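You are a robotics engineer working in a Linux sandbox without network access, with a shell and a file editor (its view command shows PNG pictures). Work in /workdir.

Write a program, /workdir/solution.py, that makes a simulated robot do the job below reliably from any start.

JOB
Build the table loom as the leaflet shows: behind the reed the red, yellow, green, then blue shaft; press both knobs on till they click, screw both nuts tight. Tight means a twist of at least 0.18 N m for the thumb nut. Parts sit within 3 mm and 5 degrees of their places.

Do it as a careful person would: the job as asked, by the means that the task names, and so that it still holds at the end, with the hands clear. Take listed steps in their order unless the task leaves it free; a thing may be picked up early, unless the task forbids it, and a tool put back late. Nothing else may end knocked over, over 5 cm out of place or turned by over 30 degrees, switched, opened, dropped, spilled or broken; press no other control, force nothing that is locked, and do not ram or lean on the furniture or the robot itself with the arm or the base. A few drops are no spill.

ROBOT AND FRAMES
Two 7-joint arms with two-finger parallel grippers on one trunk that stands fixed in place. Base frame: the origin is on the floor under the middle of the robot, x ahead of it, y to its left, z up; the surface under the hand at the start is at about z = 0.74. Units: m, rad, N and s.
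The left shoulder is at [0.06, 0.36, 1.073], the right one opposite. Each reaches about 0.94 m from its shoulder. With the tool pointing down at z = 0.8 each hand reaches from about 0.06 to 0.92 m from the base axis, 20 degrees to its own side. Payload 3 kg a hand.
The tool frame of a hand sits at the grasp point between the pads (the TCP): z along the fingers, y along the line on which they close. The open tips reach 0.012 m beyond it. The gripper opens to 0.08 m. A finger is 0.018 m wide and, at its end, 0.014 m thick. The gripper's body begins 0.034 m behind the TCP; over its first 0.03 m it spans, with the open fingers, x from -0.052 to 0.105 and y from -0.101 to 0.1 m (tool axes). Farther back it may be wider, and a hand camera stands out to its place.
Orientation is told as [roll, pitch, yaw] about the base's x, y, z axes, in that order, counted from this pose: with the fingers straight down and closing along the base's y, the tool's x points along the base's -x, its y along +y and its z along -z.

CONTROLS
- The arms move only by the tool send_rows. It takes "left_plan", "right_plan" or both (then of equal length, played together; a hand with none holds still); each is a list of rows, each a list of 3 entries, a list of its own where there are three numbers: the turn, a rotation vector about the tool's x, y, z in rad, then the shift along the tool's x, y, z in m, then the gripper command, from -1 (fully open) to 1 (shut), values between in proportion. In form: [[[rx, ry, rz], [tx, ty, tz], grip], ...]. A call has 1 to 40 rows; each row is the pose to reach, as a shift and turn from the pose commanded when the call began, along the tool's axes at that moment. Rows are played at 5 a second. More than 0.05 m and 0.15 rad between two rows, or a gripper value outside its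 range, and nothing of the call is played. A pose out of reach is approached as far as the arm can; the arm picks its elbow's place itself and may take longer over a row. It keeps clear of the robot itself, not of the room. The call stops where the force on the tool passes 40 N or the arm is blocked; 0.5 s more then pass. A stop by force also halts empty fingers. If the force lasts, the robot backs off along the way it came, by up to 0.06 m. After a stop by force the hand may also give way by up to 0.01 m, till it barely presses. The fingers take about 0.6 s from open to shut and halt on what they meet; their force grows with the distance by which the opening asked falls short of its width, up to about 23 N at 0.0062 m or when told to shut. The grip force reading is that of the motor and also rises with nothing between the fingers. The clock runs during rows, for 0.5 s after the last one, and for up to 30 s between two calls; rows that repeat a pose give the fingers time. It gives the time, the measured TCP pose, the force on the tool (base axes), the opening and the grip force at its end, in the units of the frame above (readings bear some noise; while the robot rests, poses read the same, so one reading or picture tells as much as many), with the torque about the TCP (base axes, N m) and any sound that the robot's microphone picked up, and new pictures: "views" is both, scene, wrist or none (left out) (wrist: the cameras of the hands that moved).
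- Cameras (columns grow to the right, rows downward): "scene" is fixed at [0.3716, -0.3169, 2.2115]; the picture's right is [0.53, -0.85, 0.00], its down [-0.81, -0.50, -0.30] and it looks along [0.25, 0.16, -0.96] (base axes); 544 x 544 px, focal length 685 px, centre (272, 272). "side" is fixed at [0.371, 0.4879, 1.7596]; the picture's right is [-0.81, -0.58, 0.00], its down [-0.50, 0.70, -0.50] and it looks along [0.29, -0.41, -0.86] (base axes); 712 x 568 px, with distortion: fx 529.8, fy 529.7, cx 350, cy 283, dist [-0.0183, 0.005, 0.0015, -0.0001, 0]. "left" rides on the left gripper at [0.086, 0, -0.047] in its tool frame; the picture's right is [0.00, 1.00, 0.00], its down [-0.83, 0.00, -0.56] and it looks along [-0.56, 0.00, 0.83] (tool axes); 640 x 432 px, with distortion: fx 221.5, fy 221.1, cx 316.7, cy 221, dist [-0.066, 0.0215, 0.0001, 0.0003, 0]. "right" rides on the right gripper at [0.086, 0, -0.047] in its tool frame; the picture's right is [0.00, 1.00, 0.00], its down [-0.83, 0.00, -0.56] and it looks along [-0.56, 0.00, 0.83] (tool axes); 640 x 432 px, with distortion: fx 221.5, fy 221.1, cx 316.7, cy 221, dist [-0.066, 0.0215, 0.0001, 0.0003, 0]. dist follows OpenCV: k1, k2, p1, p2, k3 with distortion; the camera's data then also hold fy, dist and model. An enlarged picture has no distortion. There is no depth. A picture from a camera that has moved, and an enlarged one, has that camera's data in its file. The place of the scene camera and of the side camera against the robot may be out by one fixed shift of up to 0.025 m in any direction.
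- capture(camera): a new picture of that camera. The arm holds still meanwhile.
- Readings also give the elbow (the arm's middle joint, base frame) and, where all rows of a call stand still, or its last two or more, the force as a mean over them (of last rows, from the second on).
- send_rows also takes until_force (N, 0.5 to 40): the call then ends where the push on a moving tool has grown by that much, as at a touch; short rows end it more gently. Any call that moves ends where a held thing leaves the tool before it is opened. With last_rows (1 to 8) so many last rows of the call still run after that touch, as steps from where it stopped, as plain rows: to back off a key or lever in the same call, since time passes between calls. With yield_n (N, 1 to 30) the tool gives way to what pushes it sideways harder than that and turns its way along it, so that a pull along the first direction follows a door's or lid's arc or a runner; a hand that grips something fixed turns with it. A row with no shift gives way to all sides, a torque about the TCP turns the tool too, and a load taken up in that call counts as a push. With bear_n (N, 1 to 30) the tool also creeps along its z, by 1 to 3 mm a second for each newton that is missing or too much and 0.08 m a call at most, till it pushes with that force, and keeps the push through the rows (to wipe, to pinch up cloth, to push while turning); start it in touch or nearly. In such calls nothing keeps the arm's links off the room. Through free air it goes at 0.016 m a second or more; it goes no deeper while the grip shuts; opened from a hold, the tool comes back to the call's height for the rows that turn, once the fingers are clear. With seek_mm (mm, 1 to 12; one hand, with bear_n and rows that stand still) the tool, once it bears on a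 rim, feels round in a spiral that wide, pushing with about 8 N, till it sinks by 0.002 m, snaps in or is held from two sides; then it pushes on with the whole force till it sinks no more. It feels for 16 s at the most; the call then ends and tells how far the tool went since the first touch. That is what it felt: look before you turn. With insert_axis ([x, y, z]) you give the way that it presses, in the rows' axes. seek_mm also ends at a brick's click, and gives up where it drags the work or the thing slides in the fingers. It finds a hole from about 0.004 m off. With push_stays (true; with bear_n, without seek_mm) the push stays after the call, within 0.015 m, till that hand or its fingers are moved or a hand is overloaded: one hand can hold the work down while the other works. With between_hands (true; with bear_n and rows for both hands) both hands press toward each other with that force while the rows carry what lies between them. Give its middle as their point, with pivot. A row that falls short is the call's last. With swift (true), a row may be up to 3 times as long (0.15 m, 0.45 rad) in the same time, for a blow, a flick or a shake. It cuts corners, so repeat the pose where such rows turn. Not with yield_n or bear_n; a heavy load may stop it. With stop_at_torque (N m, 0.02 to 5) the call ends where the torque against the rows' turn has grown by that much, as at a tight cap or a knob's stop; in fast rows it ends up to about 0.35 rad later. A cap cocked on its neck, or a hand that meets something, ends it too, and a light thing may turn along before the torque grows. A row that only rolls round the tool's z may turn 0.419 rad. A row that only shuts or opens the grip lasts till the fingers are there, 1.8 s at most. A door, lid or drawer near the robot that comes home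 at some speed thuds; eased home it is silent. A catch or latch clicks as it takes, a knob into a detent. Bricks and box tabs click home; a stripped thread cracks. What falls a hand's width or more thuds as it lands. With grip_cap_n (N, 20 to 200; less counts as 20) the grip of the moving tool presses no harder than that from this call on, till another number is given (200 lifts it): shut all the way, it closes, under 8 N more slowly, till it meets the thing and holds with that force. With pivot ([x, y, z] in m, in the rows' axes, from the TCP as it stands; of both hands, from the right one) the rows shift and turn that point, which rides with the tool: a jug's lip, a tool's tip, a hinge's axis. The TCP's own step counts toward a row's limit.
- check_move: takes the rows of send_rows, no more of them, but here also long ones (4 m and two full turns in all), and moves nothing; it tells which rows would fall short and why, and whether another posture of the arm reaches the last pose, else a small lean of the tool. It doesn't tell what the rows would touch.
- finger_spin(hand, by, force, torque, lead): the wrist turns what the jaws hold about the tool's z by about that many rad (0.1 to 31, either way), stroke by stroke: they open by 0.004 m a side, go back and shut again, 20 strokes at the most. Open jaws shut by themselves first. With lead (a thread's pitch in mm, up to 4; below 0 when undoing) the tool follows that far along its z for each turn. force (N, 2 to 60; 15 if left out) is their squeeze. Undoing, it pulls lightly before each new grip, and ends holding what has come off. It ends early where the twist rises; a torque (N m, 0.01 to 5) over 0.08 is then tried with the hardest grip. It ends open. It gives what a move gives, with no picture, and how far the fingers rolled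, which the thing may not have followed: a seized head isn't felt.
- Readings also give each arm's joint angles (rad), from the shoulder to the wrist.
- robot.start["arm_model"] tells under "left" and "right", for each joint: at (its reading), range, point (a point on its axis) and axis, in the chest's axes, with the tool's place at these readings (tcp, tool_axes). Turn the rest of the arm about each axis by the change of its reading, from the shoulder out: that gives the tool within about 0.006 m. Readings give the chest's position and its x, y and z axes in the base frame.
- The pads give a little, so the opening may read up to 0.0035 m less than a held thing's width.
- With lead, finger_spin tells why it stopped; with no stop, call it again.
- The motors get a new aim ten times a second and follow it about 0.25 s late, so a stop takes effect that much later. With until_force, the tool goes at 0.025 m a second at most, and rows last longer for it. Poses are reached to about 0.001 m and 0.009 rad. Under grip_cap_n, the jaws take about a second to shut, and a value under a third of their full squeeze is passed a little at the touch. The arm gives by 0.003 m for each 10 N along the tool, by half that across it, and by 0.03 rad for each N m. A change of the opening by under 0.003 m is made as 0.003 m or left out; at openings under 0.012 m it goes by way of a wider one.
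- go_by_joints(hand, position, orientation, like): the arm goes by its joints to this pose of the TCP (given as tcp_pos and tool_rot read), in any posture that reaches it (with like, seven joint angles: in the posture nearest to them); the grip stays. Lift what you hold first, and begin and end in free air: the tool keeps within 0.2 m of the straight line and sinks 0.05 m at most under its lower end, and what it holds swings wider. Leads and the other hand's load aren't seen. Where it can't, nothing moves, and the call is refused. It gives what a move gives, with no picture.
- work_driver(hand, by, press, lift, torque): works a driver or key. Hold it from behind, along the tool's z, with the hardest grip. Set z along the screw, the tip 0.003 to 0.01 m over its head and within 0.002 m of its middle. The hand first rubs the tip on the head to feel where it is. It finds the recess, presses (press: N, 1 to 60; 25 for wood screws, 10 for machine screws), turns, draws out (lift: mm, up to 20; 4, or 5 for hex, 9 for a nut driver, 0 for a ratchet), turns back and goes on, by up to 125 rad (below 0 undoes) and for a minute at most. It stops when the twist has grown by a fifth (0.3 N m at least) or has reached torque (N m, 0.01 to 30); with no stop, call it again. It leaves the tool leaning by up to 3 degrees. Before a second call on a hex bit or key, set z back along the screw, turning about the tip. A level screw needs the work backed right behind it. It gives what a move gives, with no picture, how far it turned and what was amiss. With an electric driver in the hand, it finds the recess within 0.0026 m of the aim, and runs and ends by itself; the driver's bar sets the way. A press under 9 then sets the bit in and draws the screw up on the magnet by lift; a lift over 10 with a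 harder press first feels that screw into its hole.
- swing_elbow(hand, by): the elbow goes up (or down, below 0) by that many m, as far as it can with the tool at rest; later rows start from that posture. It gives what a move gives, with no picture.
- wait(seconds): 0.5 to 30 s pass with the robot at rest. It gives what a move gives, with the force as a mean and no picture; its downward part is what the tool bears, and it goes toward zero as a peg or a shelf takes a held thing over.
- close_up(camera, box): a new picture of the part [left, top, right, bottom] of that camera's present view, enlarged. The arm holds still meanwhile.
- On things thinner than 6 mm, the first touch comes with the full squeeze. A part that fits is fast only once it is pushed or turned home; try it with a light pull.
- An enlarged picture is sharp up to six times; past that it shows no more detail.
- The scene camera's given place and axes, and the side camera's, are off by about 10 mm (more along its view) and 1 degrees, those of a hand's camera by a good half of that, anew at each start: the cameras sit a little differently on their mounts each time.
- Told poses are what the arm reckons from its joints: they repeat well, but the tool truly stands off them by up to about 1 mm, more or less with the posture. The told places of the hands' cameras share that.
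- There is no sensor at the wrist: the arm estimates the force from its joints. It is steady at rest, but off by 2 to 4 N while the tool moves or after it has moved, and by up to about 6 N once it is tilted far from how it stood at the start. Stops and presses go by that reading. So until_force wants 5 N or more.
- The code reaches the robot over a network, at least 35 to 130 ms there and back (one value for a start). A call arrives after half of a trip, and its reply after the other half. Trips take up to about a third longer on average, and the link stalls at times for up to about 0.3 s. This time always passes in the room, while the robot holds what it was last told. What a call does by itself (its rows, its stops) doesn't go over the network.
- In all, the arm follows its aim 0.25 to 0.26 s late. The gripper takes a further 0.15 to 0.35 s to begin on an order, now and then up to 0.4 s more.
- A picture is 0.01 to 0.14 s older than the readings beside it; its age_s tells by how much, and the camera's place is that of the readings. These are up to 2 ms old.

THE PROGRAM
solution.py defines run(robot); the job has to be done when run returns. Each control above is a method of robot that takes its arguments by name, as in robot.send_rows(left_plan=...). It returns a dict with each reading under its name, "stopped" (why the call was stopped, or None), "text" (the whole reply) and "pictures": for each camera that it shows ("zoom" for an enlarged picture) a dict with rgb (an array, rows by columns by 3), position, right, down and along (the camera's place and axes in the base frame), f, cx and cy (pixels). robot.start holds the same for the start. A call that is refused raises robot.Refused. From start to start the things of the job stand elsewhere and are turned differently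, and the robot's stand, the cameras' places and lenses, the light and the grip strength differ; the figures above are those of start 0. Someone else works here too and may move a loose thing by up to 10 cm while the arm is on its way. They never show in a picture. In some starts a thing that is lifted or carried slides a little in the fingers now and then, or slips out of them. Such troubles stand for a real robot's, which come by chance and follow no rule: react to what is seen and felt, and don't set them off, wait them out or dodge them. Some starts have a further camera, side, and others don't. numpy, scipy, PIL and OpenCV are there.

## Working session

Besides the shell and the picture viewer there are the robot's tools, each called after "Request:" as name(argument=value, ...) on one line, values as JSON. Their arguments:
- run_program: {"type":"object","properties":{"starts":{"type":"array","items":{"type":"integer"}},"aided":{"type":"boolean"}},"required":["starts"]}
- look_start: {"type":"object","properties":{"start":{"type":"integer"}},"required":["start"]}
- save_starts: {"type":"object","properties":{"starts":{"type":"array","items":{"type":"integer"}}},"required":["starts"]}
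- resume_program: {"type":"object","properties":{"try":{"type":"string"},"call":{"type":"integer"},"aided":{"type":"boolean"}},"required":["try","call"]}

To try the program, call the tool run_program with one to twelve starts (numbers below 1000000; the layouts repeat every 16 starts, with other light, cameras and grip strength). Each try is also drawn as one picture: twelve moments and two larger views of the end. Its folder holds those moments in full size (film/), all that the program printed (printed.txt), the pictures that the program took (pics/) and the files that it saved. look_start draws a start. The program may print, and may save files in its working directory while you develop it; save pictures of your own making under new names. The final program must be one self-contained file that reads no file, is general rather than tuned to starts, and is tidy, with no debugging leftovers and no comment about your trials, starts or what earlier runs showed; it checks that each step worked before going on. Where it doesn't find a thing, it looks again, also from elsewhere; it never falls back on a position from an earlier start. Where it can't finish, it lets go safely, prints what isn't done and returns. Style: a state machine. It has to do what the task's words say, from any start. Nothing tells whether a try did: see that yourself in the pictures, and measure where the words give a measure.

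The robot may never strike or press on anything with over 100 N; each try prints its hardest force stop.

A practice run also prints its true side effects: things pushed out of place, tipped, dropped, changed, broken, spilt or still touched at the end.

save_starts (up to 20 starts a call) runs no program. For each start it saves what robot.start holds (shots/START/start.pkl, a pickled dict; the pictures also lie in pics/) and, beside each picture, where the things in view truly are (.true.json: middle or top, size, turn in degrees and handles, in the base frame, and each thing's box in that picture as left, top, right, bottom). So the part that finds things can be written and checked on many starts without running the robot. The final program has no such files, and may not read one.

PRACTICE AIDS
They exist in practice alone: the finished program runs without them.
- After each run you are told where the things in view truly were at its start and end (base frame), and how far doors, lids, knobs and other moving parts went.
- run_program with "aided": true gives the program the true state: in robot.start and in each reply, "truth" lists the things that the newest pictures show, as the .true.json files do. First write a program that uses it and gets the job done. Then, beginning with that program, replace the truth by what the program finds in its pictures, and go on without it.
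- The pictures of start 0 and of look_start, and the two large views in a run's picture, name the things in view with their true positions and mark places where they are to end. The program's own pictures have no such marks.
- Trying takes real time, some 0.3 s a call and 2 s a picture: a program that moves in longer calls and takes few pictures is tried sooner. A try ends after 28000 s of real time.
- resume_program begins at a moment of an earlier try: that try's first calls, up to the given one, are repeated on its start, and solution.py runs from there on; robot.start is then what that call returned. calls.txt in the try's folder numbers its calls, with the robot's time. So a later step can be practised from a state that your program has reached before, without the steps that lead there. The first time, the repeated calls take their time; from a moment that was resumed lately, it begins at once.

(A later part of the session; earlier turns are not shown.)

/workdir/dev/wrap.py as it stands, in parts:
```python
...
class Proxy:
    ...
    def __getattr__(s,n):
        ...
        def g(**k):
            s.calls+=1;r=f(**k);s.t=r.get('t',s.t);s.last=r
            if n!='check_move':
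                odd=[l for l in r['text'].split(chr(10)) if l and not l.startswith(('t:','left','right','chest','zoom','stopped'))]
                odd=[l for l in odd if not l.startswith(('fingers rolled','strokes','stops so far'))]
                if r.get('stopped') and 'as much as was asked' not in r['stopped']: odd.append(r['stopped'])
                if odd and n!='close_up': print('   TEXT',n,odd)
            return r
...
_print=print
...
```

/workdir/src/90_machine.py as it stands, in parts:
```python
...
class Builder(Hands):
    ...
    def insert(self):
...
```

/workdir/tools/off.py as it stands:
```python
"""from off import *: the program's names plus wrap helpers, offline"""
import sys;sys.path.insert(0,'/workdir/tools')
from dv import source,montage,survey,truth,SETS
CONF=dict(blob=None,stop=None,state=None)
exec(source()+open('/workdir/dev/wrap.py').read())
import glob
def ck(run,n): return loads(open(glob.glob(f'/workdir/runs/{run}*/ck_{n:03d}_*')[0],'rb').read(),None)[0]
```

```bash
cd /workdir; grep -v "stops so far" runs/035_start1002/log.txt | cut -c1-220 | sed -n 1,420p
```

```text
[1] survey c0 t0 
   stock []
[2] choose c46 t84 
[3] sight c46 t84 park knob l
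   sight 0.84 [-0.6 -0.8  0.   0.   0.   0. ]
[4] take c49 t123 
   take 0.00 [ 0.1  0.9 -0.6 -2.   5.   0. ]
Setback: the knob is not between the fingers
[5] recover c53 t131 
[6] choose c56 t138 
[7] search c56 t138 
   search True
[8] choose c62 t152 
[9] sight c62 t152 park knob l
   sight 0.92 [ 0.6 -0.2 -0.5  0.   0.  -0. ]
[10] take c64 t162 
   take 33.20 [-0.2 -0.2  0.  -3.  -0.  -5.6]
[11] carry c67 t169 
   carry 33.20
[12] park c69 t173 
   held 0.98 [ 1.4  0.1 -1.2 -0.   9.9 -0. ]
   park [-0.5  0.3 -0.5 -5.  -4.1 -2.1] [0.2 0.5 1. ]
[13] choose c73 t178 
[14] sight c73 t178 park base l
   sight 0.80 [ 0.3  0.4  0.3  1.2  0.7 -0.2]
[15] take c77 t183 
   take 36.50 [ 0.1 -0.1  0.1  3.6 -3.7 -0. ]
[16] draw c80 t190 
   draw 37.20 None [ 1.4  2.2 -4.8]
[17] search c84 t202 
   found base 0.91 [  1.2 -14.1  -0.9  -6.7   2.7  25.1]
[18] choose c90 t216 
[19] sight c90 t216 left side l
   sight 0.80 [ 0.7 -0.2  0.4  0.2 -0.5  0.2]
[20] take c95 t223 
   take 16.10 [ 0.  -0.5 -0.5 -1.1  0.   2.5]
[21] carry c98 t230 
   carry 16.10
[22] aim c100 t238 
   held 0.83 [-0.3 -0.  -0.2 -0.1  1.5 -0.6]
   held 0.91 [-0.2 -0.  -0.1  0.2  2.6 -0.3]
   base 0.88 [-0.1 -0.5  0.4 -3.8  1.4  0.6]
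   aim
   goal [0. 0. 0. 0. 0. 0.]
[23] insert c110 t245 
   over [ 0.2  0.3 19.1  0.7  3.8  3.5]
   held 0.95 [-0.2  0.3 -0.1  0.2  0.2 -2.7]
   sink True [-0.1  0.2 12.8  4.9 -1.   2.8] [12.7 13. ] [-1.6  1.5 -2.1]
   held 0.97 [  5.   -0.    0.6  -0.1 -52.   -0.1]
   sink True [  5.1  -0.5  10.8   0.9 -51.1   3.7] [ 3.2 18.5] [-1.1 -1.7 -4. ]
[24] aim c117 t252 
   held 0.85 [ 0.2 -0.  -0.1  0.3 -1.3 -0.4]
   held 0.98 [ 0.2  0.1  0.   0.1  0.3 -0.4]
   base 0.91 [-0.7 -1.3 -0.3 -0.7 -0.5  7.1]
   aim
   goal [0. 0. 0. 0. 0. 0.]
[25] insert c127 t259 
   over [-0.4  0.2 19.5 -1.5  5.6  1.8]
   held 0.90 [-0.4  0.   0.2 -0.1  3.2  1.4]
   sink False [-0.6  0.3 11.8 -2.6 15.8 -0.8] [14.2  9.4] [2.4 0.6 1.8]
[26] insert c132 t265 
   over [ 1.1  0.3 18.6 -1.6  8.8  3.2]
   held 0.89 [ 0.3 -0.1 -0.3  0.  -0.7  0.5]
   sink True [ 1.  -0.5 16.1  0.5 -0.8  6.6] [16.  16.2] [-1.   0.9 -1.7]
[27] insert c136 t268 
   over [-1.3 -0.4 18.8  0.4  1.2 -2.4]
   held 0.96 [-2.2  0.2  0.3 -0.  20.3 -0.8]
   sink False [-4.1  0.  11.1 -1.6 28.4 -2.1] [15.4  6.8] [1.4 0.4 0.5]
[28] insert c140 t272 
   over [-0.1  1.3 19.8  0.4  2.4 -3.2]
   held 0.98 [ 0.  -0.1  0.  -0.   1.4  0.2]
   sink False [ 0.3  0.1  9.5 -2.5  0.9  1.2] [9.6 9.3] [ 0.1 -0.7 -3.6]
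   held 0.96 [-0.   0.  -0.1 -0.  -0.6  0. ]
   sink False [ 0.7  0.   0.2 -1.5 -5.8  1.1] [-0.7  1. ] [-1.3  1.6  1.7]
[29] release c145 t276 
[30] check c147 t279 
   examine left side 0.94 [-0.1 -0.1 -0.2  0.3  0.7  1.7]
[31] choose c150 t279 
[32] sight c150 t279 right side l
   sight 0.81 [-0.3 -0.3  0.2  0.1 -0.7  0.1]
[33] take c154 t284 
   take 16.10 [-0.2 -0.2 -0.2 -2.1 -3.7  0.2]
[34] carry c157 t290 
   carry 16.10
[35] aim c159 t296 
   held 0.92 [-0.   0.  -0.2  0.3  0.  -2.1]
   held 0.89 [-0.   0.   0.  -0.4 -1.6  0.9]
   base 0.91 [-0.4  0.6 -0.   0.2 -0.3  0.5]
   aim
   goal [0. 0. 0. 0. 0. 0.]
[36] insert c169 t303 
   over [ 0.4 -0.2 19.   4.8 -1.6  3.6]
   held 0.90 [-0.   0.  -0.2  0.4 -0.9 -1.3]
   sink True [ 0.   0.2 14.1  5.2 -1.5  1.2] [13.9 14.4] [ 0.7 -0.3 -2.2]
[37] aim c175 t309 
   held 0.95 [-0.1  0.4  0.  -0.1  1.1 -1.3]
   held 0.87 [-0.2 -0.5 -0.1  0.1  0.2  2.7]
   base 0.90 [ 0.1  0.1  0.1  0.4 -0.6 -0.1]
   aim
   goal [0. 0. 0. 0. 0. 0.]
[38] insert c185 t316 
   over [ 0.2  0.1 19.1 -5.4  3.3  5.6]
   held 0.89 [ 0.2  0.4 -0.1  0.1 -1.3 -1.8]
   sink True [ 0.3  0.3 13.6 -3.3 -1.   0.8] [13.5 13.8] [-0.7  0.1 -2.5]
[39] insert c190 t321 
   over [ 1.2 -0.1 19.4 -3.3 -1.   0.8]
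   held 0.85 [ 0.1 -0.1 -0.2 -0.1 -2.2  0.9]
   sink False [  1.9   0.1  10.5  -2.4 -12.2  -0.3] [ 8.7 12.3] [-2.6  0.4  0.2]
   held 0.86 [  3.3  -0.3  -0.2   0.3 -34.1   0.2]
   sink True [  5.1   0.2   7.2  -2.1 -44.3   1.9] [ 0.5 13.8] [-0.5 -1.2 -0.8]
[40] insert c196 t326 
   over [-1.3 -0.3 19.4 -3.2 -0.3  0. ]
   held 0.86 [-0.1  0.3  0.1 -0.1  0.1 -1.4]
   sink False [-1.4 -0.2  8.8 -3.3 -2.2 -3.4] [8.4 9.1] [-0.8  0.2 -1.7]
   held 0.91 [ 0.   0.   0.1  0.  -0.6 -0.1]
   sink False [-1.2  0.   0.7 -3.3 -0.8 -1.5] [0.6 0.9] [-0.5 -1.2 -0.3]
[41] release c201 t330 
[42] check c203 t333 
   examine right side 1.00 [-0.3  0.1 -0.1  0.1 -1.1 -1.8]
[43] choose c206 t333 
[44] sight c206 t333 warp roller r
   sight 0.64 [-0.2 -0.3 -0.1  0.   0.3 -0.4]
[45] take c211 t345 
   take 30.10 [ 0.2 -0.4  0.1 -1.6  0.6 -3.6]
[46] carry c214 t351 
   carry 30.10
[47] aim c217 t361 
   held 0.88 [-0.2 -0.5  0.2 -0.2  0.8 -1.4]
   held 0.85 [ 0.1  0.2  0.2  0.   1.7 -1.6]
   base 0.85 [-0.2 -2.2 -0.2 -1.1  0.7 -0.3]
   host 0.81 [ 0.   0.2  0.   0.6 -0.3  1. ]
   host 0.94 [-0.   0.4 -0.1  2.2  0.7 -2.1]
   aim
   goal [ 0.2 -0.  -0.  -0.   0.  -0.4]
[48] insert c227 t368 
   over [ 0.2 -0.4 39.1  0.9 -2.  -0.3]
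   held 0.82 [ 0.2 -0.   0.4 -0.  -1.1  0.7]
   sink False [ 0.4 -0.1 30.   0.9 -3.2  0.4] [29.6 30.5] [-0.7  1.6 -1.3]
   held 0.94 [-0.9  0.1  0.   0.   1.8 -0.7]
   sink True [-0.1 -0.3  0.8  0.9  0.6 -0.3] [0.8 0.7] [-0.4  0.8  0.5]
[49] release c233 t375 
[50] check c235 t378 
   examine warp roller 0.87 [ 0.7  0.3  0.3  0.1  0.6 -0.4]
[51] choose c238 t378 
[52] sight c238 t378 cloth roller r
   sight 0.60 [ 0.5 -0.  -0.2  0.  -0.2 -3.7]
[53] take c243 t387 
   take 30.10 [-0.5  0.2  0.3  0.   0.4 -3.7]
[54] carry c246 t394 
   carry 30.10
[55] aim c249 t404 
   held 0.77 [-0.1 -0.3  0.4 -0.1  1.2 -2.4]
   held 0.85 [ 0.3 -0.3  0.1 -0.   1.6 -1.3]
   base 0.83 [ 0.6  0.   0.8  0.4 -2.  -1.4]
   host 0.80 [ 0.  -0.1 -0.   1.4  0.6  1.3]
   host 0.91 [-0.   0.2 -0.2  3.7  0.5 -1.1]
   aim
   goal [-0.2 -0.  -0.1  0.  -0.   0.3]
[56] insert c259 t411 
   over [-0.3 -0.1 39.5  0.5 -5.6  4.6]
   held 0.82 [ 0.2 -0.1  0.  -0.  -0.2 -0.5]
   sink False [-0.3  0.2 29.1  0.5 -5.8  4.1] [28.4 30. ] [ 0.2  1.4 -0.8]
   held 0.86 [-0.1  0.2  0.2  0.   1.2 -0.4]
   sink False [ 0.1 -0.2  0.1 -1.5  2.4  3.7] [ 0.4 -0.3] [-0.7  0.4  1.2]
[57] release c265 t417 
[58] check c267 t421 
   examine cloth roller 0.87 [-0.5  0.2 -0.8  0.  -5.2  2.8]
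[59] choose c270 t421 
[60] sight c270 t421 cloth knob l
   sight 0.99 [-1.2  0.4 -0.5  0.  -0.  -0. ]
[61] take c274 t431 
   take 33.00 [-0.7 -0.2 -0.8 -0.3 -0.4  0.3]
[62] carry c277 t438 
   carry 32.80
[63] brace c279 t446 
   base 0.91 [ 0.1 -0.1 -0.2  0.2  0.3  0.5]
   host 0.89 [-0.3 -0.4 -0.   0.  -0.1  2.6]
   brace
   braced [-0.5  0.6 -0.8 -4.5 -3.7  5.8] [0.3 0.3 0.6]
[64] align c285 t455 
   held 0.91 [-0.9 -0.  -0.2 -0.  -5.   0. ]
   stub 1.00 [-0.2 -1.8 -0.1  0.  -0.   0. ]
[65] press c288 t457 
   over [ 0.2 -0.2 22.   3.5  1.9  0.9]
   push [-0.1  0.6  1.7  3.5  1.9  0.9] 4.38 -276.39
   push [-0.   0.8  1.7  5.5  1.9  0.9] 6.91 -276.28
   push [0.1 1.2 1.8 5.5 1.9 0.9] 9.21 -276.37
   push [0.  1.3 1.7 5.5 3.9 0.9] 11.92 -276.28
   push [0.  1.3 1.6 5.1 3.9 2.4] 15.48 -276.18
   push [0.1 1.5 1.4 5.1 5.9 2.4] 17.79 -275.98
   TEXT send_rows ['heard: snap']
   push [0.2 1.4 0.3 3.5 5.9 0.9] 18.72 -274.78
[66] release c302 t477 
[67] check c304 t480 
   base 0.91 [-0.7  2.  -0.7  3.3  3.2 -0. ]
   host 0.85 [ 2.3 -0.2  0.1  0.   0.5 -2. ]
   examine cloth knob 0.73 [-0.4 -0.   0.4 -0.1  0.4  0. ]
[68] choose c311 t491 
[69] sight c311 t491 warp knob l
   sight 0.99 [ 0.6 -0.  -0.4 -0.   0.  -0. ]
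[70] take c313 t495 
   take 33.20 [-0.2  0.   0.   0.3 -5.1 -1.5]
[71] carry c316 t502 
   carry 33.20
[72] brace c318 t508 
   base 0.91 [ 0.1 -2.5  0.6 -2.7 -3.6 -0.1]
   host 0.99 [ 0.2  0.1 -0.   0.  -0.  -0.4]
   brace
   braced [ 0.1  0.2  0.  -1.9 -1.7  1.7] [ 0.3  0.8 -1. ]
[73] align c324 t517 
   held 1.00 [-1.  -0.2  0.2 -0.  -2.5 -0. ]
   stub 1.00 [-0.7 -2.  -0.1  0.  -0.   0. ]
[74] press c327 t518 
   over [-0.   0.1 22.1 -1.5 -1.  -1. ]
   push [ 0.3  0.4  1.9  0.6 -1.9 -1. ] 4.67 -276.37
   push [ 0.1  0.6  2.   1.6 -1.9 -1. ] 6.96 -276.37
   push [0.  0.9 1.9 1.  0.1 0.3] 10.44 -276.25
   push [0.  1.1 1.5 1.2 0.1 0.9] 14.77 -276.05
   TEXT send_rows ['heard: snap']
   push [0.2 0.6 1.  2.  0.1 0.3] 17.45 -275.17
[75] release c338 t535 
[76] check c340 t538 
   base 0.89 [-0.3  2.2 -0.6 -0.3  4.1 -0.3]
   host 0.93 [ 1.9 -0.3 -0.2 -0.1 -1.3 -1.9]
   examine warp knob 0.73 [0.8 0.  1.2 0.5 0.3 0. ]
[77] choose c347 t549 
[78] sight c347 t549 front beam l
   sight 1.00 [-0.9  0.5 -0.  -0.   0.1  2.7]
[79] take c352 t558 
   take 16.10 [-0.5  0.5 -0.   0.2 -3.7  3.3]
[80] carry c355 t565 
   carry 16.10
[81] aim c357 t571 
   held 0.97 [-0.  -0.4 -0.9  0.1 -3.3 -1. ]
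   held 0.98 [ 0.1  0.2  0.4 -0.  -2.3 -2.2]
   base 0.87 [ 1.  -0.4  0.4 -0.1 -0.4 -0.4]
   host 0.89 [ 0.1 -0.2  0.  -0.8 -0.   0.1]
   host 0.85 [-0.1 -0.2  0.1 -4.   0.7 -2. ]
   aim
   goal [ 0.1  0.  -0.  -0.  -0.   0.2]
[82] insert c367 t578 
   over [ 0.1  0.1 13.1  1.8  1.  -1.3]
   held 0.98 [ 0.  -0.   0.2  0.  -1.6  1. ]
   sink False [ 0.6 -0.1  5.6  1.8 -5.6 -0.2] [4.8 6.3] [-1.6 -0.1  4.3]
   held 0.98 [ 0.   0.2 -0.1 -0.1 -0.2 -0.4]
   sink True [ 0.6  0.3  5.5  3.7 -5.8 -0.3] [4.7 6.3] [-0.2  0.4  0.8]
[83] aim c373 t584 
   held 0.98 [-0.  -0.4 -0.1  0.1  0.5 -0.6]
   held 0.96 [ 0.   0.2  0.  -0.  -1.1 -0.6]
   base 0.87 [-0.2  0.4 -0.2  1.1  0.3  0.4]
   host 0.89 [ 0.1 -0.2  0.  -1.4  0.2 -0.9]
   host 0.81 [-0.1 -0.2  0.  -2.9  0.8 -1.5]
   aim
   goal [ 0.1  0.1 -0.  -0.  -0.   0.7]
[84] insert c383 t591 
   over [ 0.1  0.3 12.8  0.9 -2.1 -1. ]
   held 0.97 [ 0.   0.3  0.1 -0.1 -1.4  1.1]
   sink False [ 0.1  0.5  5.8  2.8 -5.5  0.4] [5.1 6.6] [-0.2  1.1  4.9]
   held 0.98 [-0.   0.1 -0.1 -0.   1.6  0.9]
   sink True [ 0.3  0.5  5.8  0.8 -6.   1. ] [5.  6.6] [-0.6  0.9  0.7]
[85] insert c389 t597 
   over [ 1.2  0.4 13.8  0.8 -1.9  1.9]
   held 0.98 [-0.  -0.2  0.1  0.   0.3  0.1]
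   sink False [ 1.3  0.3  5.6  0.9 -5.6  1.1] [4.9 6.4] [-1.6  0.3  4.4]
   held 0.96 [ 0.  -0.   0.  -0.  -0.1 -0.2]
   sink True [ 1.4  0.4  5.7  0.9 -5.7  1.9] [4.9 6.4] [-0.7  1.8  0.6]
[86] insert c395 t602 
   over [-1.4  0.1 12.9  0.9 -1.7  2.9]
   held 0.98 [ 0.  -0.2  0.   0.  -0.5  0.8]
   sink False [-1.6  0.1  3.8  0.9 -2.2  0.7] [3.5 4.1] [-0.1  0.9  1.4]
   held 0.98 [-0.  -0.2  0.   0.   0.4  0.5]
   sink False [-1.5  0.1 -0.2  0.9 -5.8  1.2] [-0.9  0.6] [-0.2  0.8  1.9]
[87] release c400 t606 
[88] check c402 t609 
   examine front beam 0.98 [ 0.1 -0.1  0.2  0.1  1.8  0.1]
[89] choose c405 t609 
[90] sight c405 t609 back beam l
   sight 1.00 [ 2.7  0.5 -0.2 -0.  -0.1  0.6]
[91] take c409 t614 
   take 16.10 [ 0.1  0.2 -0.1  1.1  0.4  4.5]
[92] carry c412 t621 
   carry 16.10
[93] aim c414 t627 
   held 0.93 [ 0.  -0.2 -0.3  0.  -0.7 -0.7]
   held 1.00 [ 0.  -0.3 -0.2  0.  -1.4 -0.7]
   base 0.86 [-0.3 -0.2 -0.3 -0.9 -0.   0.1]
   host 0.95 [ 0.3 -0.3 -0.1  0.1  0.6  1.8]
   host 0.83 [-0.  -0.1 -0.1 -0.6  0.1 -0.7]
   aim
   goal [ 0.3  0.2 -0.1 -0.   0.   1.8]
[94] insert c424 t635 
   over [-0.1  0.2 12.7 -2.8  3.8 -1.4]
   held 0.96 [ 0.   0.1 -0.1 -0.  -1.9 -1.1]
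   sink True [ 0.4  0.2  5.7  0.1 -1.  -0.9] [5.5 5.8] [-1.8  1.1  1.5]
   held 0.94 [ 0.   0.1 -0.1 -0.  -0.8 -0.3]
   sink True [ 0.5  0.2  5.6  0.1 -1.8 -1.2] [5.4 5.9] [0.  1.6 0.3]
[95] aim c431 t641 
   held 0.97 [ 0.  -0.2 -0.2  0.  -0.5 -0.8]
   held 0.99 [ 0.1  0.   0.2 -0.  -1.5  0.1]
   base 0.88 [ 0.  -0.  -0.1  0.1  0.6 -0.1]
   host 0.91 [ 0.4 -0.4 -0.2  3.4 -0.   2.2]
   host 0.86 [ 0.  -0.2 -0.1 -2.1  0.1 -0.4]
   aim
   goal [ 0.5  0.2 -0.1 -0.   0.   1.5]
[96] insert c441 t649 
   over [ 0.2 -0.1 13.  -4.7 -1.2  0.6]
   held 1.00 [-0.1  0.2  0.1 -0.   1.9  1.2]
   sink True [ 0.3 -0.1  5.6 -4.7 -1.3 -0.1] [5.4 5.8] [-0.8  1.4  0.8]
   held 0.98 [-0.   0.1  0.  -0.   0.8 -0.7]
   sink True [ 0.2 -0.   5.6 -4.7 -0.5  1.2] [5.6 5.7] [-1.2  1.8  0. ]
[97] insert c447 t654 
   over [ 1.  -0.3 12.9  3.2 -3.5 -0.4]
   held 0.98 [ 0.  -0.2 -0.   0.  -1.3  0.6]
   sink True [ 1.3 -0.2  5.7  1.2 -2.8 -0.2] [5.4 6.1] [ 0.3  0.4 -0.1]
   held 0.98 [ 0.  -0.  -0.1  0.  -0.6 -0.6]
   sink True [ 1.5 -0.1  5.6  1.2 -5.4 -0.8] [4.9 6.3] [-0.9  0.6  0.7]
[98] insert c454 t660 
   over [-1.  -0.2 12.9  2.2 -5.4  0.4]
   held 0.99 [-0.1  0.2 -0.  -0.   4.3 -0.3]
   sink False [-1.  -0.2  3.9  2.2 -1.   0.1] [3.8 4. ] [0.  0.9 1.8]
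   held 0.97 [ 0.1 -0.2  0.3  0.  -1.8 -1.3]
   sink False [-0.9  0.   0.1  0.3 -0.8 -2.5] [-0.   0.2] [-0.8  0.6  3.5]
[99] release c459 t664 
[100] check c461 t667 
   examine back beam 0.95 [ 0.2 -0.2  0.6  0.1  5.  -0.7]
[101] choose c464 t667 
[102] sight c464 t667 right post r
   sight 0.81 [ 1.1 -0.  -0.8  2.  -3.1 -1.3]
[103] take c470 t680 
   take 22.00 [ 0.1 -0.1 -0.5  0.8 -2.5  0.3]
[104] carry c473 t687 
   carry 22.00
[105] aim c476 t698 
   held 0.89 [ 0.2 -0.2  0.6  0.6  0.5 -1.6]
   held 0.90 [-0.2  0.1  0.1  1.3  2.2 -0.9]
   base 0.92 [-0.2 -0.8  0.6 -0.2 -1.3  0. ]
   aim
   goal [ 0.  0.  0.  0.  0. -0.]
[106] insert c486 t706 
   over [ 0.5 -0.5 18.8  4.9 -0.1  0.1]
   held 0.93 [ 0.1 -0.2 -0.1 -0.2 -0.1 -0.1]
   sink False [ 1.3 -0.9  9.2  0.7 -0.2  0.3] [9.1 9.2] [ 0.5 -1.2 -3.7]
   held 0.93 [ 0.3  0.1 -0.2 -0.2 -1.4  0.3]
   sink False [ 0.9 -1.  -0.4  0.5 -1.6  0.6] [-0.5 -0.4] [-1.5  0.7 -2.4]
[107] release c492 t711 
[108] check c494 t715 
   examine right post 0.93 [-0.5 -0.4 -0.8  1.5  2.8 -0.2]
[109] choose c497 t715 
[110] sight c497 t715 left post r
   sight 0.83 [ 1.7  0.5 -0.3  1.6 -3.5 -0.4]
[111] take c502 t724 
   take 22.00 [-1.   0.3 -0.3  3.5 -2.8 -4.3]
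[112] carry c505 t730 
   carry 22.00
[113] aim c507 t737 
   held 0.65 [ 0.3 -0.2 -0.4  1.  -1.  -1.6]
   held 0.85 [-0.3  0.   1.1  1.7  4.7 -1.1]
   base 0.90 [ 0.3 -0.5 -0.2 -3.4 -3.  -0.1]
   aim
   goal [ 0.  0.  0. -0.  0. -0.]
[114] insert c517 t746 
   over [-0.2 -0.2 19.4  4.7  2.3 -2.5]
   held 0.89 [ 0.4  0.1 -0.1  1.2 -2.7 -3.1]
   sink False [ 0.4 -0.3  9.6  7.  -1.4 -5.5] [9.5 9.6] [ 0.6  1.6 -2.5]
   held 0.88 [ 0.2 -0.   0.1  0.5 -1.3 -1.7]
   sink False [ 0.8 -0.4 -0.3  7.4 -1.8 -7.2] [-0.4 -0.2] [-1.5  2.  -1.9]
[115] release c523 t751 
[116] check c525 t754 
   examine left post 0.92 [-0.  -0.3 -1.1 -1.3 -0.1 -1.6]
[117] choose c528 t754 
[118] sight c528 t754 red shaft r
   sight 0.95 [-0.6 -1.  -0.2 -2.8 -0.2  3.6]
[119] take c533 t760 
   take 5.70 [ -0.8   1.4   0.3 -13.4  -2.2  -5.4]
[120] carry c536 t766 
   carry 5.70
[121] aim c538 t772 
   held 0.99 [ 0.  -0.1 -0.1  0.1 -0.8 -2.4]
   held 0.99 [-0.2 -0.3  0.   0.1  1.4 -1. ]
   base 0.85 [-0.2  0.1 -0.3  2.1  1.5 -1.6]
   host 0.86 [ 0.1 -0.4 -0.5 -0.4 -0.7 -0.2]
   host 0.85 [-0.1  0.2 -0.3  0.5 -0.6 -2.7]
   aim
   goal [ 0.1  0.1 -0.4  0.   0.  -1.5]
[122] insert c548 t780 
   over [ -0.4  -0.1 116.4   3.3   3.3   3.4]
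   held 1.00 [ 0.4  0.   0.2  0.1 -1.2 -1.1]
   sink False [  0.3   0.2 108.    3.4   2.1   0.2] [108.2 107.9] [-0.1  1.6 -1. ]
   held 0.99 [-0.7 -0.1  0.6  0.   6.5  0.7]
   sink False [-0.5  0.6  0.5  3.4  8.6  0.9] [ 1.2 -0.2] [-0.4  1.4 -1.5]
[123] release c553 t789 
[124] check c555 t792 
   examine red shaft 0.68 [-2.5  0.1 -1.7 -2.   6.7 -0.4]
[125] choose c558 t792 
[126] sight c558 t792 yellow shaft r
   sight 0.94 [ 0.9  0.4  0.5  0.  -0.  -3.7]
[127] take c562 t796 
   take 5.70 [-0.2 -0.1 -0.5 -1.5  4.9 -3. ]
[128] carry c565 t802 
   TEXT send_rows ['stopped in row 5 (right hand): the held thing left the tool; the commanded pose is now the measured one']
Setback: the yellow shaft has slipped out of the fingers
[129] recover c566 t804 
[130] choose c568 t810 
[131] search c568 t810 
   search True
[132] choose c574 t824 
[133] sight c574 t824 yellow shaft r
   sight 0.83 [-2.  -0.8  0.6  0.4 -0.3  4.2]
[134] take c578 t829 
   take 6.20 [-0.6 -2.1 -0.5 10.4 -1.7 -2. ]
[135] carry c581 t836 
   carry 5.70
[136] aim c583 t842 
   held 1.00 [ 1.3 -0.3 -0.7  0.3  5.  -1.6]
   held 0.99 [-0.  -0.2 -0.3  0.2  0.6 -1.8]
   base 0.85 [ 0.   0.2  0.2  0.5 -0.3  0.3]
   host 0.87 [ 0.  -0.1 -0.3 -0.1 -0.7 -1.5]
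   host 0.88 [-0.1  0.2 -0.3  0.7 -0.3 -1.5]
   aim
   goal [ 0.1  0.1 -0.3  0.   0.  -1.6]
```

```bash
cd /workdir; grep -v "stops so far" runs/035_start1002/log.txt | cut -c1-260 | sed -n 421,640p
```

```text
[137] insert c593 t850 
   over [  0.4   0.2 116.4  -2.8  -1.9  -2. ]
   held 1.00 [ 0.2 -0.1  0.3  0.  -2.4 -0.4]
   sink False [  0.6   0.2 107.7  -2.8  -4.3  -2.3] [107.3 108. ] [ 1.   0.8 -0.6]
   held 1.00 [-2.5  0.3 -0.2 -0.  16.4  0.6]
   sink False [-2.  -0.2 -0.3 -2.8 12.1 -1.7] [ 0.7 -1.3] [-0.8  1.3 -0.9]
[138] release c599 t859 
[139] check c601 t862 
   examine yellow shaft 1.00 [-1.3  0.7 -0.2  5.9  2.9 -0.6]
[140] choose c604 t862 
[141] sight c604 t862 green shaft r
   sight 0.95 [-0.6 -0.2 -0.3 -2.5 -0.3 -3.5]
[142] take c608 t867 
   take 6.60 [  0.7   2.1  -0.1 -12.9   0.7   2.3]
[143] carry c611 t874 
   carry 5.70
[144] aim c613 t880 
   held 0.98 [ 0.4 -0.1  0.4  0.  -2.6 -1.7]
   held 0.92 [ 0.1 -0.3  0.2  0.  -0.1 -0.8]
   base 0.85 [-0.1 -0.2  0.1 -1.2 -0.1  0.5]
   host 0.89 [-0.   0.1 -0.3 -0.6 -1.4 -1.2]
   host 0.87 [-0.1  0.2 -0.2  0.4  0.1 -0.6]
   aim
   goal [-0.  -0.1 -0.2  0.   0.  -1.9]
[145] insert c623 t888 
   over [ -0.2   0.  116.9  -0.1   0.5   0.8]
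   held 0.99 [-0.1 -0.  -0.1  0.   0.1 -1.3]
   sink False [ -0.   -0.4 107.7  -0.1   0.6  -0.5] [107.8 107.7] [-0.3  1.8 -0.1]
   held 0.99 [-0.  -0.3  0.   0.   0.3 -0.2]
   sink False [-0.5 -0.5 -0.1 -0.1  0.9 -0.7] [-0.1 -0.2] [-1.3  1.5 -0.5]
[146] release c628 t896 
[147] check c630 t900 
   examine green shaft 0.65 [ 0.  -0.2  0.8  2.5  2.1  0.6]
[148] choose c633 t900 
[149] sight c633 t900 blue shaft r
   sight 1.00 [-0.9  0.4  0.4  0.4 -0.6  0.2]
[150] take c637 t903 
   take 5.70 [ 1.   0.1 -0.9 -4.2 -1.3  1.3]
[151] carry c640 t910 
   carry 5.70
[152] aim c642 t916 
   held 0.98 [-0.  -0.3  0.1  0.1  0.3 -1.7]
   held 0.96 [-0.1  0.  -0.1 -0.1  0.7 -1.5]
   base 0.84 [-0.1  0.1 -0.3  0.1 -0.1  0.9]
   host 0.88 [-0.1 -0.3 -0.5 -1.  -1.3 -1.9]
   host 0.85 [-0.1  0.1 -0.2 -0.   0.4 -1.8]
   aim
   goal [ 0.2 -0.2 -0.3  0.   0.  -2.2]
[153] insert c652 t924 
   over [ -0.3   0.3 116.8  -1.1  -5.8   4.5]
   held 1.00 [ 0.1  0.  -0.1 -0.1 -0.4 -0.8]
   sink False [  0.2  -0.3 107.9  -1.2  -6.1   3.7] [107.4 108.4] [-0.3  1.2 -1.9]
   held 1.00 [-0.  -0.2  0.1  0.   0.4  0.2]
   sink False [-0.2 -0.1 -0.6 -1.2 -3.8  3.9] [-0.9 -0.2] [-0.5  1.2  0.4]
[154] release c661 t936 
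[155] check c663 t939 
   examine blue shaft 0.83 [-0.6 -0.   3.6  1.   0.2  2.3]
   base 0.78 [-0.1  0.2 -0.2  1.5  1.6  0. ]
   host 0.79 [-0.5  0.1 -0.8  4.6  1.5 -1. ]
   host 0.85 [ 0.   0.2 -0.7  2.9 -1.4 -0.6]
   examine blue shaft 0.80 [-2.3 -0.1 -0.9 -3.   1.   2.7]
[156] choose c677 t951 
[157] sight c677 t951 castle top l
   sight 0.97 [ 0.7  0.  -0.6 -0.   0.4 -0.3]
[158] take c683 t965 
   take 43.60 [-0.3  0.5 -0.  -2.1 -0.4 -2.3]
[159] carry c686 t972 
   TEXT send_rows ['stopped in row 4 (left hand): the held thing left the tool; the commanded pose is now the measured one']
Setback: the castle top has slipped out of the fingers
[160] recover c688 t975 
[161] choose c690 t980 
[162] search c690 t980 
   search True
[163] choose c696 t994 
[164] sight c696 t994 castle top l
   sight 0.97 [ 0.7 -0.1 -0.5 -0.1  0.3 -0.6]
[165] take c700 t999 
   take 43.60 [-0.5  0.1 -0.2 -2.1  3.7  0.4]
[166] carry c703 t1006 
   carry 43.60
[167] aim c705 t1013 
   held 0.95 [-0.  -0.1 -0.6 -0.1 -0.1  0.1]
   held 0.98 [-0.1 -0.   0.2 -0.  -1.4 -1.2]
   base 0.76 [ 0.3  1.4 -0.  -0.5  0.9 -0.8]
   host 0.89 [-0.3  0.1 -0.7  1.6 -0.2 -1.3]
   host 0.70 [ 0.3 -0.  -0.2 -4.2  1.   1.2]
   aim
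   goal [-0.5  0.4 -0.5 -0.   0.   0.6]
[168] insert c715 t1021 
   over [-0.1  0.3 30.9 -1.   3.3 -0.7]
   held 0.86 [-0.1  0.1  0.1  0.   0.5 -0.1]
   sink False [ 0.   0.1 21.2 -3.   3.8 -0.8] [21.7 20.8] [-0.5  1.  -1.6]
   held 0.97 [ 0.1 -0.2 -0.1 -0.1 -1.3  0.3]
   sink False [-0.2  0.2  0.1 -1.1  0.5  1.5] [ 0.1 -0. ] [-1.2  0.4  1.7]
[169] release c720 t1026 
[170] check c722 t1029 
   examine castle top 0.97 [-0.4 -0.   0.2 -1.2 -1.2 -0.1]
[171] choose c725 t1029 
[172] sight c725 t1029 left nut l
   sight 0.87 [-1.5  1.3 -0.2  0.   0.  -0. ]
[173] take c727 t1034 
   take 24.60 [-0.1 -0.3 -0.   4.1  2.9 -1.2]
[174] carry c730 t1040 
   carry 24.60
[175] aim c732 t1047 
   held 0.80 [ 2.  -0.1 -1.4 -0.  13.   0. ]
   base 0.87 [ 0.1 -0.6 -0.1  0.4  1.5  1.1]
   host 0.83 [ 0.1 -0.2 -0.2 -0.9 -0.  -0.4]
   aim
   goal [ 0.   0.1 -0.2  0.  -0.9 -0.4]
[176] insert c737 t1051 
   over [-0.  -0.5 15.   1.5 -4.  -1.6]
   held 0.94 [  1.4   0.1  -0.6   0.  -58.   -0. ]
   sink True [  2.   -0.3   9.9   1.4 -61.9  -1.7] [ 9.1 10.7] [-0.8  1.1  0.6]
[177] aim c741 t1055 
   held 0.90 [-0.1 -0.  -0.3 -0.1 -0.1  0. ]
   base 0.88 [-0.3 -0.1 -0.2 -0.2  0.4 -0.2]
   host 0.87 [ 0.  -0.2 -0.3 -0.4  0.1 -0.2]
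   aim
   goal [ 0.1  0.  -0.3 -0.1 -0.4 -0.2]
[178] insert c746 t1059 
   over [ 0.4 -0.1 14.9 -0.7 -5.2 -2. ]
   held 0.92 [ 0.2  0.1  0.2  0.1 -0.2  0. ]
   sink True [ 1.3 -0.2 10.6 -0.6 -5.4 -2. ] [10.6 10.7] [-0.1  2.2  1.4]
[179] insert c750 t1064 
   over [ 1.1 -0.1 15.5 -0.6 -5.4 -2. ]
   held 0.93 [ 0.1  0.   0.2  0.  -0.  -0. ]
   sink True [ 1.6 -0.5 10.3 -0.6 -5.4 -2. ] [10.2 10.4] [1.3 1.2 1.3]
[180] insert c754 t1067 
   over [-0.8  0.  14.9 -0.6 -5.4 -2. ]
   held 0.88 [-0.1 -0.  -0.1 -0.   0.2  0. ]
   sink True [-0.9 -0.  10.5 -0.6 -5.2 -2. ] [10.5 10.6] [0.4 1.  1.1]
[181] insert c758 t1071 
   over [-0.1  0.7 15.4 -0.6 -5.2 -2. ]
   held 0.90 [ 0.1  0.3  0.1  0.1 -0.2 -0. ]
   sink True [-0.2  0.8 10.5 -0.6 -5.4 -2. ] [10.4 10.6] [-0.8  0.7  0.9]
[182] aim c762 t1075 
   held 0.81 [ 0.  -0.1  0.  -0.1  0.2 -0. ]
   base 0.88 [ 0.   0.2 -0.  -0.1 -0.8  0.2]
   host 0.89 [-0.  -0.2 -0.3 -0.3  0.1 -0.5]
   aim
   goal [ 0.2  0.  -0.4 -0.1 -0.3 -0.5]
[183] insert c767 t1079 
   over [-0.4 -0.5 15.1 -0.8 -6.  -2. ]
   held 0.88 [-0.  -0.2 -0.  -0.  -0.5 -0. ]
   sink True [ 0.1 -0.3 10.7  2.2 -8.5 -2.1] [10.6 10.8] [-0.5 -0.3 -0.4]
[184] insert c771 t1083 
   over [ 0.8  1.2 15.1 -0.8  3.5 -3. ]
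   held 0.86 [-0.1 -0.2 -0.1 -0.  -0.4  0. ]
   sink True [ 1.4  1.3 10.3 -0.8  1.1 -2. ] [10.3 10.2] [-0.2 -0.1  1. ]
[185] insert c775 t1087 
   over [ 1.1 -1.2 16.   1.2  1.1 -3.1]
   held 0.90 [ 0.2  0.1  0.3  0.  -0.7 -0. ]
   sink True [ 1.6 -0.7 10.2 -0.8  2.4 -2. ] [10.3 10.2] [ 0.1  1.4 -0.4]
[186] insert c780 t1092 
   over [-0.7  1.1 14.5 -0.8  0.4 -3. ]
   held 0.98 [  0.6   0.1   0.2   0.  -48.2   0. ]
   sink True [ -0.2   1.   10.5  -0.9 -45.8  -3. ] [ 9.9 11.1] [-0.4  1.   1.5]
[187] aim c784 t1096 
   held 0.86 [-0.1 -0.1 -0.2 -0.1 -0.1  0. ]
   base 0.85 [ 0.2  0.1  0.   0.5 -0.4  0. ]
   host 0.84 [ 0.  -0.2 -0.3 -0.6  0.2  0.1]
   aim
   goal [ 0.3  0.1 -0.4 -0.2 -0.6  0.1]
[188] insert c789 t1100 
   over [-1.3 -0.9 15.  -0.2  0.  -3. ]
   held 0.92 [ 0.  -0.   0.1 -0.  -0.1 -0. ]
   sink True [-0.1 -0.6 10.5  1.8 -0.1 -3.2] [10.5 10.5] [-0.9  1.7  0.8]
[189] insert c793 t1104 
   over [ 2.2  0.8 14.1 -0.2 -0.1 -3. ]
   held 0.92 [-0.  -0.  -0.  -0.   0.1 -0. ]
   sink False [ 2.6  0.7  6.   1.7 -0.  -3.2] [6. 6.] [ 1.3  0.6 -0.4]
[190] screw c800 t1110 
   spin 15.71 False [ 3.3  0.5  6.6  4.7 -6.  -4.4] 38.70
   spin 15.71 False [  3.5  -0.8   2.4   4.7  -3.1 -10.5] 38.70
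   TEXT finger_spin ['the twist at the wrist rose to the torque asked for']
   spin 12.72 True [   3.4   -1.5   -0.6  -10.9    0.3 -333. ] 38.70
   spin 15.01 False [   -4.9    -2.1    -1.3  -257.4    26.7 -2766.9] 38.50
   spin 11.82 False [   -2.1    -4.4    -0.8  -179.     13.7 -2025.8] 40.30
   spin 13.27 False [   -5.5    -1.4    -1.9  -248.1    21.3 -2714.6] 40.00
   TEXT finger_spin ['the twist at the wrist rose to the torque asked for']
   spin 3.60 True [   3.1   -0.3   -2.8   15.1   -5.8 -123.5] 38.70
Setback: the left nut does not get tight
[191] recover c814 t1532 
[192] choose c816 t1538 
[193] search c816 t1538 
   search False
   stock ['nut']
[194] choose c845 t1601 
[195] sight c845 t1601 left nut l
   sight 0.87 [-0.7  0.6 -0.1 -0.   0.  -0. ]
[196] take c848 t1610 
   take 25.10 [-0.2  0.3 -0.2  5.  -0.   3.4]
[197] carry c851 t1616 
   carry 25.10
[198] aim c853 t1622 
   held 0.82 [ 3.  -0.1 -1.4 -0.  16.4  0. ]
   base 0.85 [ 0.1  0.3  0.   0.5 -0.6 -3. ]
   host 0.72 [ 0.1 -0.2 -0.3 -2.2 -0.2 -3.4]
   aim
   goal [ 0.5  0.1 -0.5  0.2 -2.2 -3.4]
[199] insert c858 t1626 
   over [ 0.1 -0.1 15.2  5.  -0.8  4.4]
   held 0.89 [-0.2 -0.1 -0.5 -0.   0.3 -0. ]
   sink True [ 0.3 -0.1 13.5  4.9 -1.5  4.4] [13.4 13.5] [-2.8 -0.5  0.7]
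[200] aim c862 t1630 
   held 0.81 [ 0.6 -0.  -0.3 -0.  14.2 -0. ]
   base 0.85 [ 0.3 -0.1 -0.2 -0.1 -0.3  0.4]
   host 0.74 [ 0.1 -0.2 -0.3 -3.1  0.1 -2.1]
   aim
   goal [ 1.9  0.1 -1.  -0.1 -3.1 -2.1]
[201] insert c867 t1635 
   over [ 0.8  0.4 14.2  4.  -4.7 -5. ]
   held 0.90 [ 0.  -0.1  0.1 -0.  -0.7 -0. ]
   sink True [ 1.2  0.4 14.   3.9 -5.5 -5. ] [13.9 14.1] [ 0.  -1.1  0. ]
[202] insert c875 t1642 
   over [ 1.3  0.2 14.6  3.9 -5.5 -5. ]
   held 0.86 [-0.1  0.1 -0.1 -0.  -0.4 -0. ]
   sink True [ 1.7  0.4 14.   3.9 -5.9 -5. ] [13.9 14.1] [0.2 0.1 0. ]
[203] insert c879 t1645 
```

```bash
cd /workdir; cat > dev/c3.py <<'E'
import sys;sys.path.insert(0,'tools')
from off import *
b=ck('035_start1002',191);m=b.move;a=m.arm
t=a.told;i=t.find('fingers rolled')
import re
lines=t[i-1500:].split('\n')
_print('\n'.join(l for l in lines if not l.startswith(('right','chest','left_elbow','left_joint')))[:7000])
E
python3 dev/c3.py; sed -n 798,815p runs/035_start1002/calls.txt; for s in 1000 1001 1002 1003; do python3 - <<E
import sys;sys.path.insert(0,'tools')
from off import *
import re
b=ck('035_start$s',19)
_print($s,[sorted(set(re.findall(a.name+r'_finger_force: ([0-9.]+)',a.told)),key=float)[-4:] for a in b.arms])
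E
done
```

```text
798 1108.5 s send_rows
799 1109.8 s send_rows
800 1109.9 s close_up
801 1171.4 s finger_spin
802 1172.7 s send_rows
803 1234.8 s finger_spin
804 1235.9 s send_rows
805 1298.3 s finger_spin
806 1299.3 s send_rows
807 1360.8 s finger_spin
808 1361.8 s send_rows
809 1430.7 s finger_spin
810 1431.7 s send_rows
811 1491.5 s finger_spin
812 1492.5 s send_rows
813 1530.7 s finger_spin
814 1531.8 s send_rows
815 1533.4 s send_rowsTraceback (most recent call last):
  File "/workdir/dev/c3.py", line 7, in <module>
    _print('\n'.join(l for l in lines if not l.startswith(('right','chest','left_elbow','left_joint')))[:7000])
    ^^^^^^
NameError: name '_print' is not defined. Did you mean: 'print'?
Traceback (most recent call last):
  File "<stdin>", line 5, in <module>
NameError: name '_print' is not defined. Did you mean: 'print'?
Traceback (most recent call last):
  File "<stdin>", line 5, in <module>
NameError: name '_print' is not defined. Did you mean: 'print'?
Traceback (most recent call last):
  File "<stdin>", line 5, in <module>
NameError: name '_print' is not defined. Did you mean: 'print'?
Traceback (most recent call last):
  File "<stdin>", line 5, in <module>
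NameError: name '_print' is not defined. Did you mean: 'print'?
```

```bash
cd /workdir; grep -v "stops so far" runs/035_start1003/log.txt | cut -c1-200 | sed -n 1,130p
```

```text
[1] survey c0 t0 
   stock []
[2] choose c47 t82 
[3] sight c47 t82 park knob l
   sight 0.82 [-0.8 -0.1 -0.5 -0.   0.1 -0. ]
[4] take c50 t119 
   take 32.90 [-0.2  1.1 -0.1  6.9  0.   4.8]
[5] carry c53 t126 
   carry 32.90
[6] park c55 t130 
   held 0.95 [ 1.1 -0.2 -1.  -0.1  9.8  0. ]
   park [ 0.6 -0.2 -0.4  4.9  0.8  1.2] [ 0.3 -0.1  0.8]
[7] choose c59 t135 
[8] sight c59 t135 park base l
   sight 0.90 [ 0.5 -0.5  0.4 -1.6 -1.2 -0.6]
[9] take c63 t139 
   take 36.50 [ 0.3  0.5 -0.3 -3.5 -2.   0.3]
[10] draw c66 t145 
   draw 37.40 None [ 4.1  1.4 -3.8]
[11] search c70 t158 
   found base 0.94 [ 0.4 17.7 -1.   6.7 -1.  35.3]
[12] choose c77 t176 
[13] sight c77 t176 park base r
   sight 0.93 [-0.2 -0.8  0.5  3.1 -1.3  0.4]
[14] take c81 t182 
   take 36.50 [ 0.2 -0.1 -0.3 -1.   3.3 -0.7]
[15] draw c84 t188 
   draw 36.70 None [ 4.4 -0.4 -1.5]
[16] search c87 t193 
   found base 0.94 [ 0.3  1.4 -0.5  1.5  1.3 -1.8]
[17] choose c93 t207 
[18] sight c93 t207 right side l
   sight 0.67 [-2.3  0.5  0.  -0.3  0.3 -0.3]
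[19] take c99 t217 
   take 16.00 [ 0.1 -0.3 -0.2  0.9  1.8  4.1]
[20] carry c102 t224 
   carry 16.00
[21] aim c105 t231 
   held 0.96 [ 2.  -0.  -0.6  0.1 -6.8  0.9]
   held 0.97 [-0.1 -0.3  0.1 -0.1  0.5  1. ]
   base 0.88 [-0.9 -1.7 -1.   1.5 -1.4  2.7]
   aim
   goal [0. 0. 0. 0. 0. 0.]
[22] insert c115 t238 
   over [-0.3  0.5 18.4 -2.8  7.1  1.7]
   held 0.97 [-0.1  0.1  0.2  0.   1.8 -1.6]
   sink False [-0.1  0.3 11.9 -5.8 15.9  0.1] [14.3  9.5] [ 3.4 -0.6  3.6]
[23] aim c120 t243 
   held 0.96 [0.2 0.  0.1 0.1 1.7 0. ]
   held 0.88 [ 0.3 -0.2 -0.2 -0.1 -0.   1.3]
   base 0.87 [ 0.  -0.   0.1  0.8 -0.3 -0. ]
   aim
   goal [0. 0. 0. 0. 0. 0.]
[24] insert c130 t250 
   over [-0.2 -0.3 19.1  1.4  1.3 -0.7]
   held 0.96 [-1.3 -0.   0.   0.   6.7 -0.5]
   sink False [-0.4  0.1 12.4 -0.6 13.   0.8] [14.4 10.5] [3.7 1.5 0.9]
[25] insert c135 t255 
   over [ 1.3 -0.1 19.9 -3.6 -0.   7.8]
   held 0.96 [-0.  -0.   0.2  0.1  0.7 -0.6]
   sink True [ 1.5 -0.5 17.3 -3.5 -0.3  7.2] [17.3 17.4] [ 1.2  1.1 -1.3]
[26] insert c139 t258 
   over [-1.1 -0.2 19.1 -4.6  0.7 -1.8]
   held 0.94 [-1.6  0.1 -0.6 -0.2 22.1  0.4]
   sink False [-3.2  0.1 10.3 -3.7 29.8 -1.4] [14.8  5.8] [2.1 0.  1.4]
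[27] insert c143 t262 
   over [ 0.1  1.  19.3  5.2  5.8 -1.3]
   held 0.97 [-0.4  0.   0.1 -0.2  2.1 -0.5]
   sink True [-0.4 -0.  11.8 -0.9 16.9  0. ] [14.3  9.3] [ 2.1  0.6 -1.8]
[28] aim c147 t266 
   held 0.94 [-0.1  0.1  0.  -0.1  1.3 -0.8]
   held 0.91 [ 0.4  0.2 -0.2 -0.3 -1.  -0.5]
   base 0.90 [-0.1 -0.  -0.   0.2  0.3 -0.8]
   aim
   goal [0. 0. 0. 0. 0. 0.]
[29] insert c157 t272 
   over [-0.  -0.8 18.2  5.4  3.4 -1.4]
   held 0.97 [-0.6 -0.5  0.1  0.1  1.5  2.6]
   sink False [-0.  -0.6 12.2  5.5 12.   2.2] [14.  10.4] [2.7 2.1 1.4]
[30] insert c163 t278 
   over [ 1.5  0.7 19.  -1.5 10.   2. ]
   held 0.97 [  4.3   0.2  -0.2   0.1 -51.   -0.8]
   sink False [  6.4  -0.4  10.4  -8.5 -47.   -2.8] [ 3.3 17.4] [-0.2 -1.8  0.7]
[31] insert c168 t283 
   over [ 1.7 -0.4 19.5 -1.4  1.  -1.7]
   held 0.97 [  3.9  -0.1   0.2   0.1 -43.4  -0. ]
   sink False [  6.6  -0.5   9.7   0.7 -49.4  -0.8] [ 2.3 17.1] [-0.2 -0.3  1.1]
[32] insert c175 t289 
   over [-0.9  1.2 18.6  5.7 -5.4 -1. ]
   held 0.98 [ 0.1  0.1  0.2  0.   0.6 -0.5]
   sink True [-0.8  1.  15.9  5.7 -4.9 -3.5] [15.2 16.6] [ 1.6  0.3 -2.2]
[33] aim c179 t292 
   held 0.90 [-0.   0.2 -0.  -0.   0.3 -0.9]
   held 0.96 [-0.  -0.2  0.1  0.   0.4  0.8]
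   base 0.85 [-0.1  0.   0.  -0.  -0.9 -1.4]
   aim
   goal [0. 0. 0. 0. 0. 0.]
[34] insert c189 t299 
   over [-1.6 -0.5 18.7  1.7  0.8  3.1]
   held 0.98 [-2.7  0.   0.3 -0.  28.4  0.2]
   sink False [-4.5 -0.3 10.1 -1.4 34.2  0.5] [15.2  5. ] [ 0.8  2.  -0.4]
[35] insert c193 t303 
   over [ 3.   0.4 19.  -0.4 -2.8 -4.6]
   held 0.99 [  3.4   0.   -0.5   0.1 -37.2  -0.7]
   sink False [  6.8  -0.3  10.3  -2.3 -47.   -2.2] [ 3.2 17.3] [1.4 0.9 0. ]
[36] insert c201 t309 
   over [-1.8 -0.2 18.7  1.7  2.  -2.4]
   held 0.97 [-1.9  0.1 -0.1 -0.  23.9  0. ]
   sink False [-4.5  0.2 10.2  1.7 32.8 -0.3] [15.1  5.3] [1.9 0.7 0.2]
[37] insert c209 t316 
   over [ 2.1  0.4 19.5 -2.3 -0.2 -3.2]
   held 0.97 [  1.6  -0.1  -0.2  -0.1 -20.6   0.6]
   sink True [  3.1  -0.5  14.2   1.6 -27.8   0.2] [10.  18.3] [ 0.3  0.4 -2.5]
[38] aim c213 t320 
   held 0.89 [ 0.1  0.1 -0.   0.  -0.7 -0.2]
   held 0.96 [ 0.1 -0.2  0.1  0.1  0.7  0.3]
   base 0.86 [ 0.4  1.1  0.1 -1.7  0.2  3.1]
   aim
   goal [0. 0. 0. 0. 0. 0.]
[39] insert c223 t326 
   over [ 2.3 -1.  19.   1.5  5.5  4.2]
   held 0.96 [ 0.   0.1 -0.1 -0.1 -1.8 -0.7]
   sink True [ 3.4 -1.5 16.2  1.5 -5.3  3.5] [15.4 17. ] [ 1.8 -0.3 -1.3]
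[40] insert c227 t330 
   over [-2.9  0.9 19.2  1.5 -5.3  3.5]
   held 0.96 [-0.  -0.1  0.   0.  -0.9  0. ]
   sink True [-2.2  0.9 16.3  1.5 -6.2  3.5] [15.4 17.2] [-0.9  0.4 -1.6]
[41] insert c233 t335 
   over [-2.1 -0.6 18.5  1.5 -4.2  3.5]
   held 0.96 [-2.3  0.1  0.3  0.  27.  -0. ]
```

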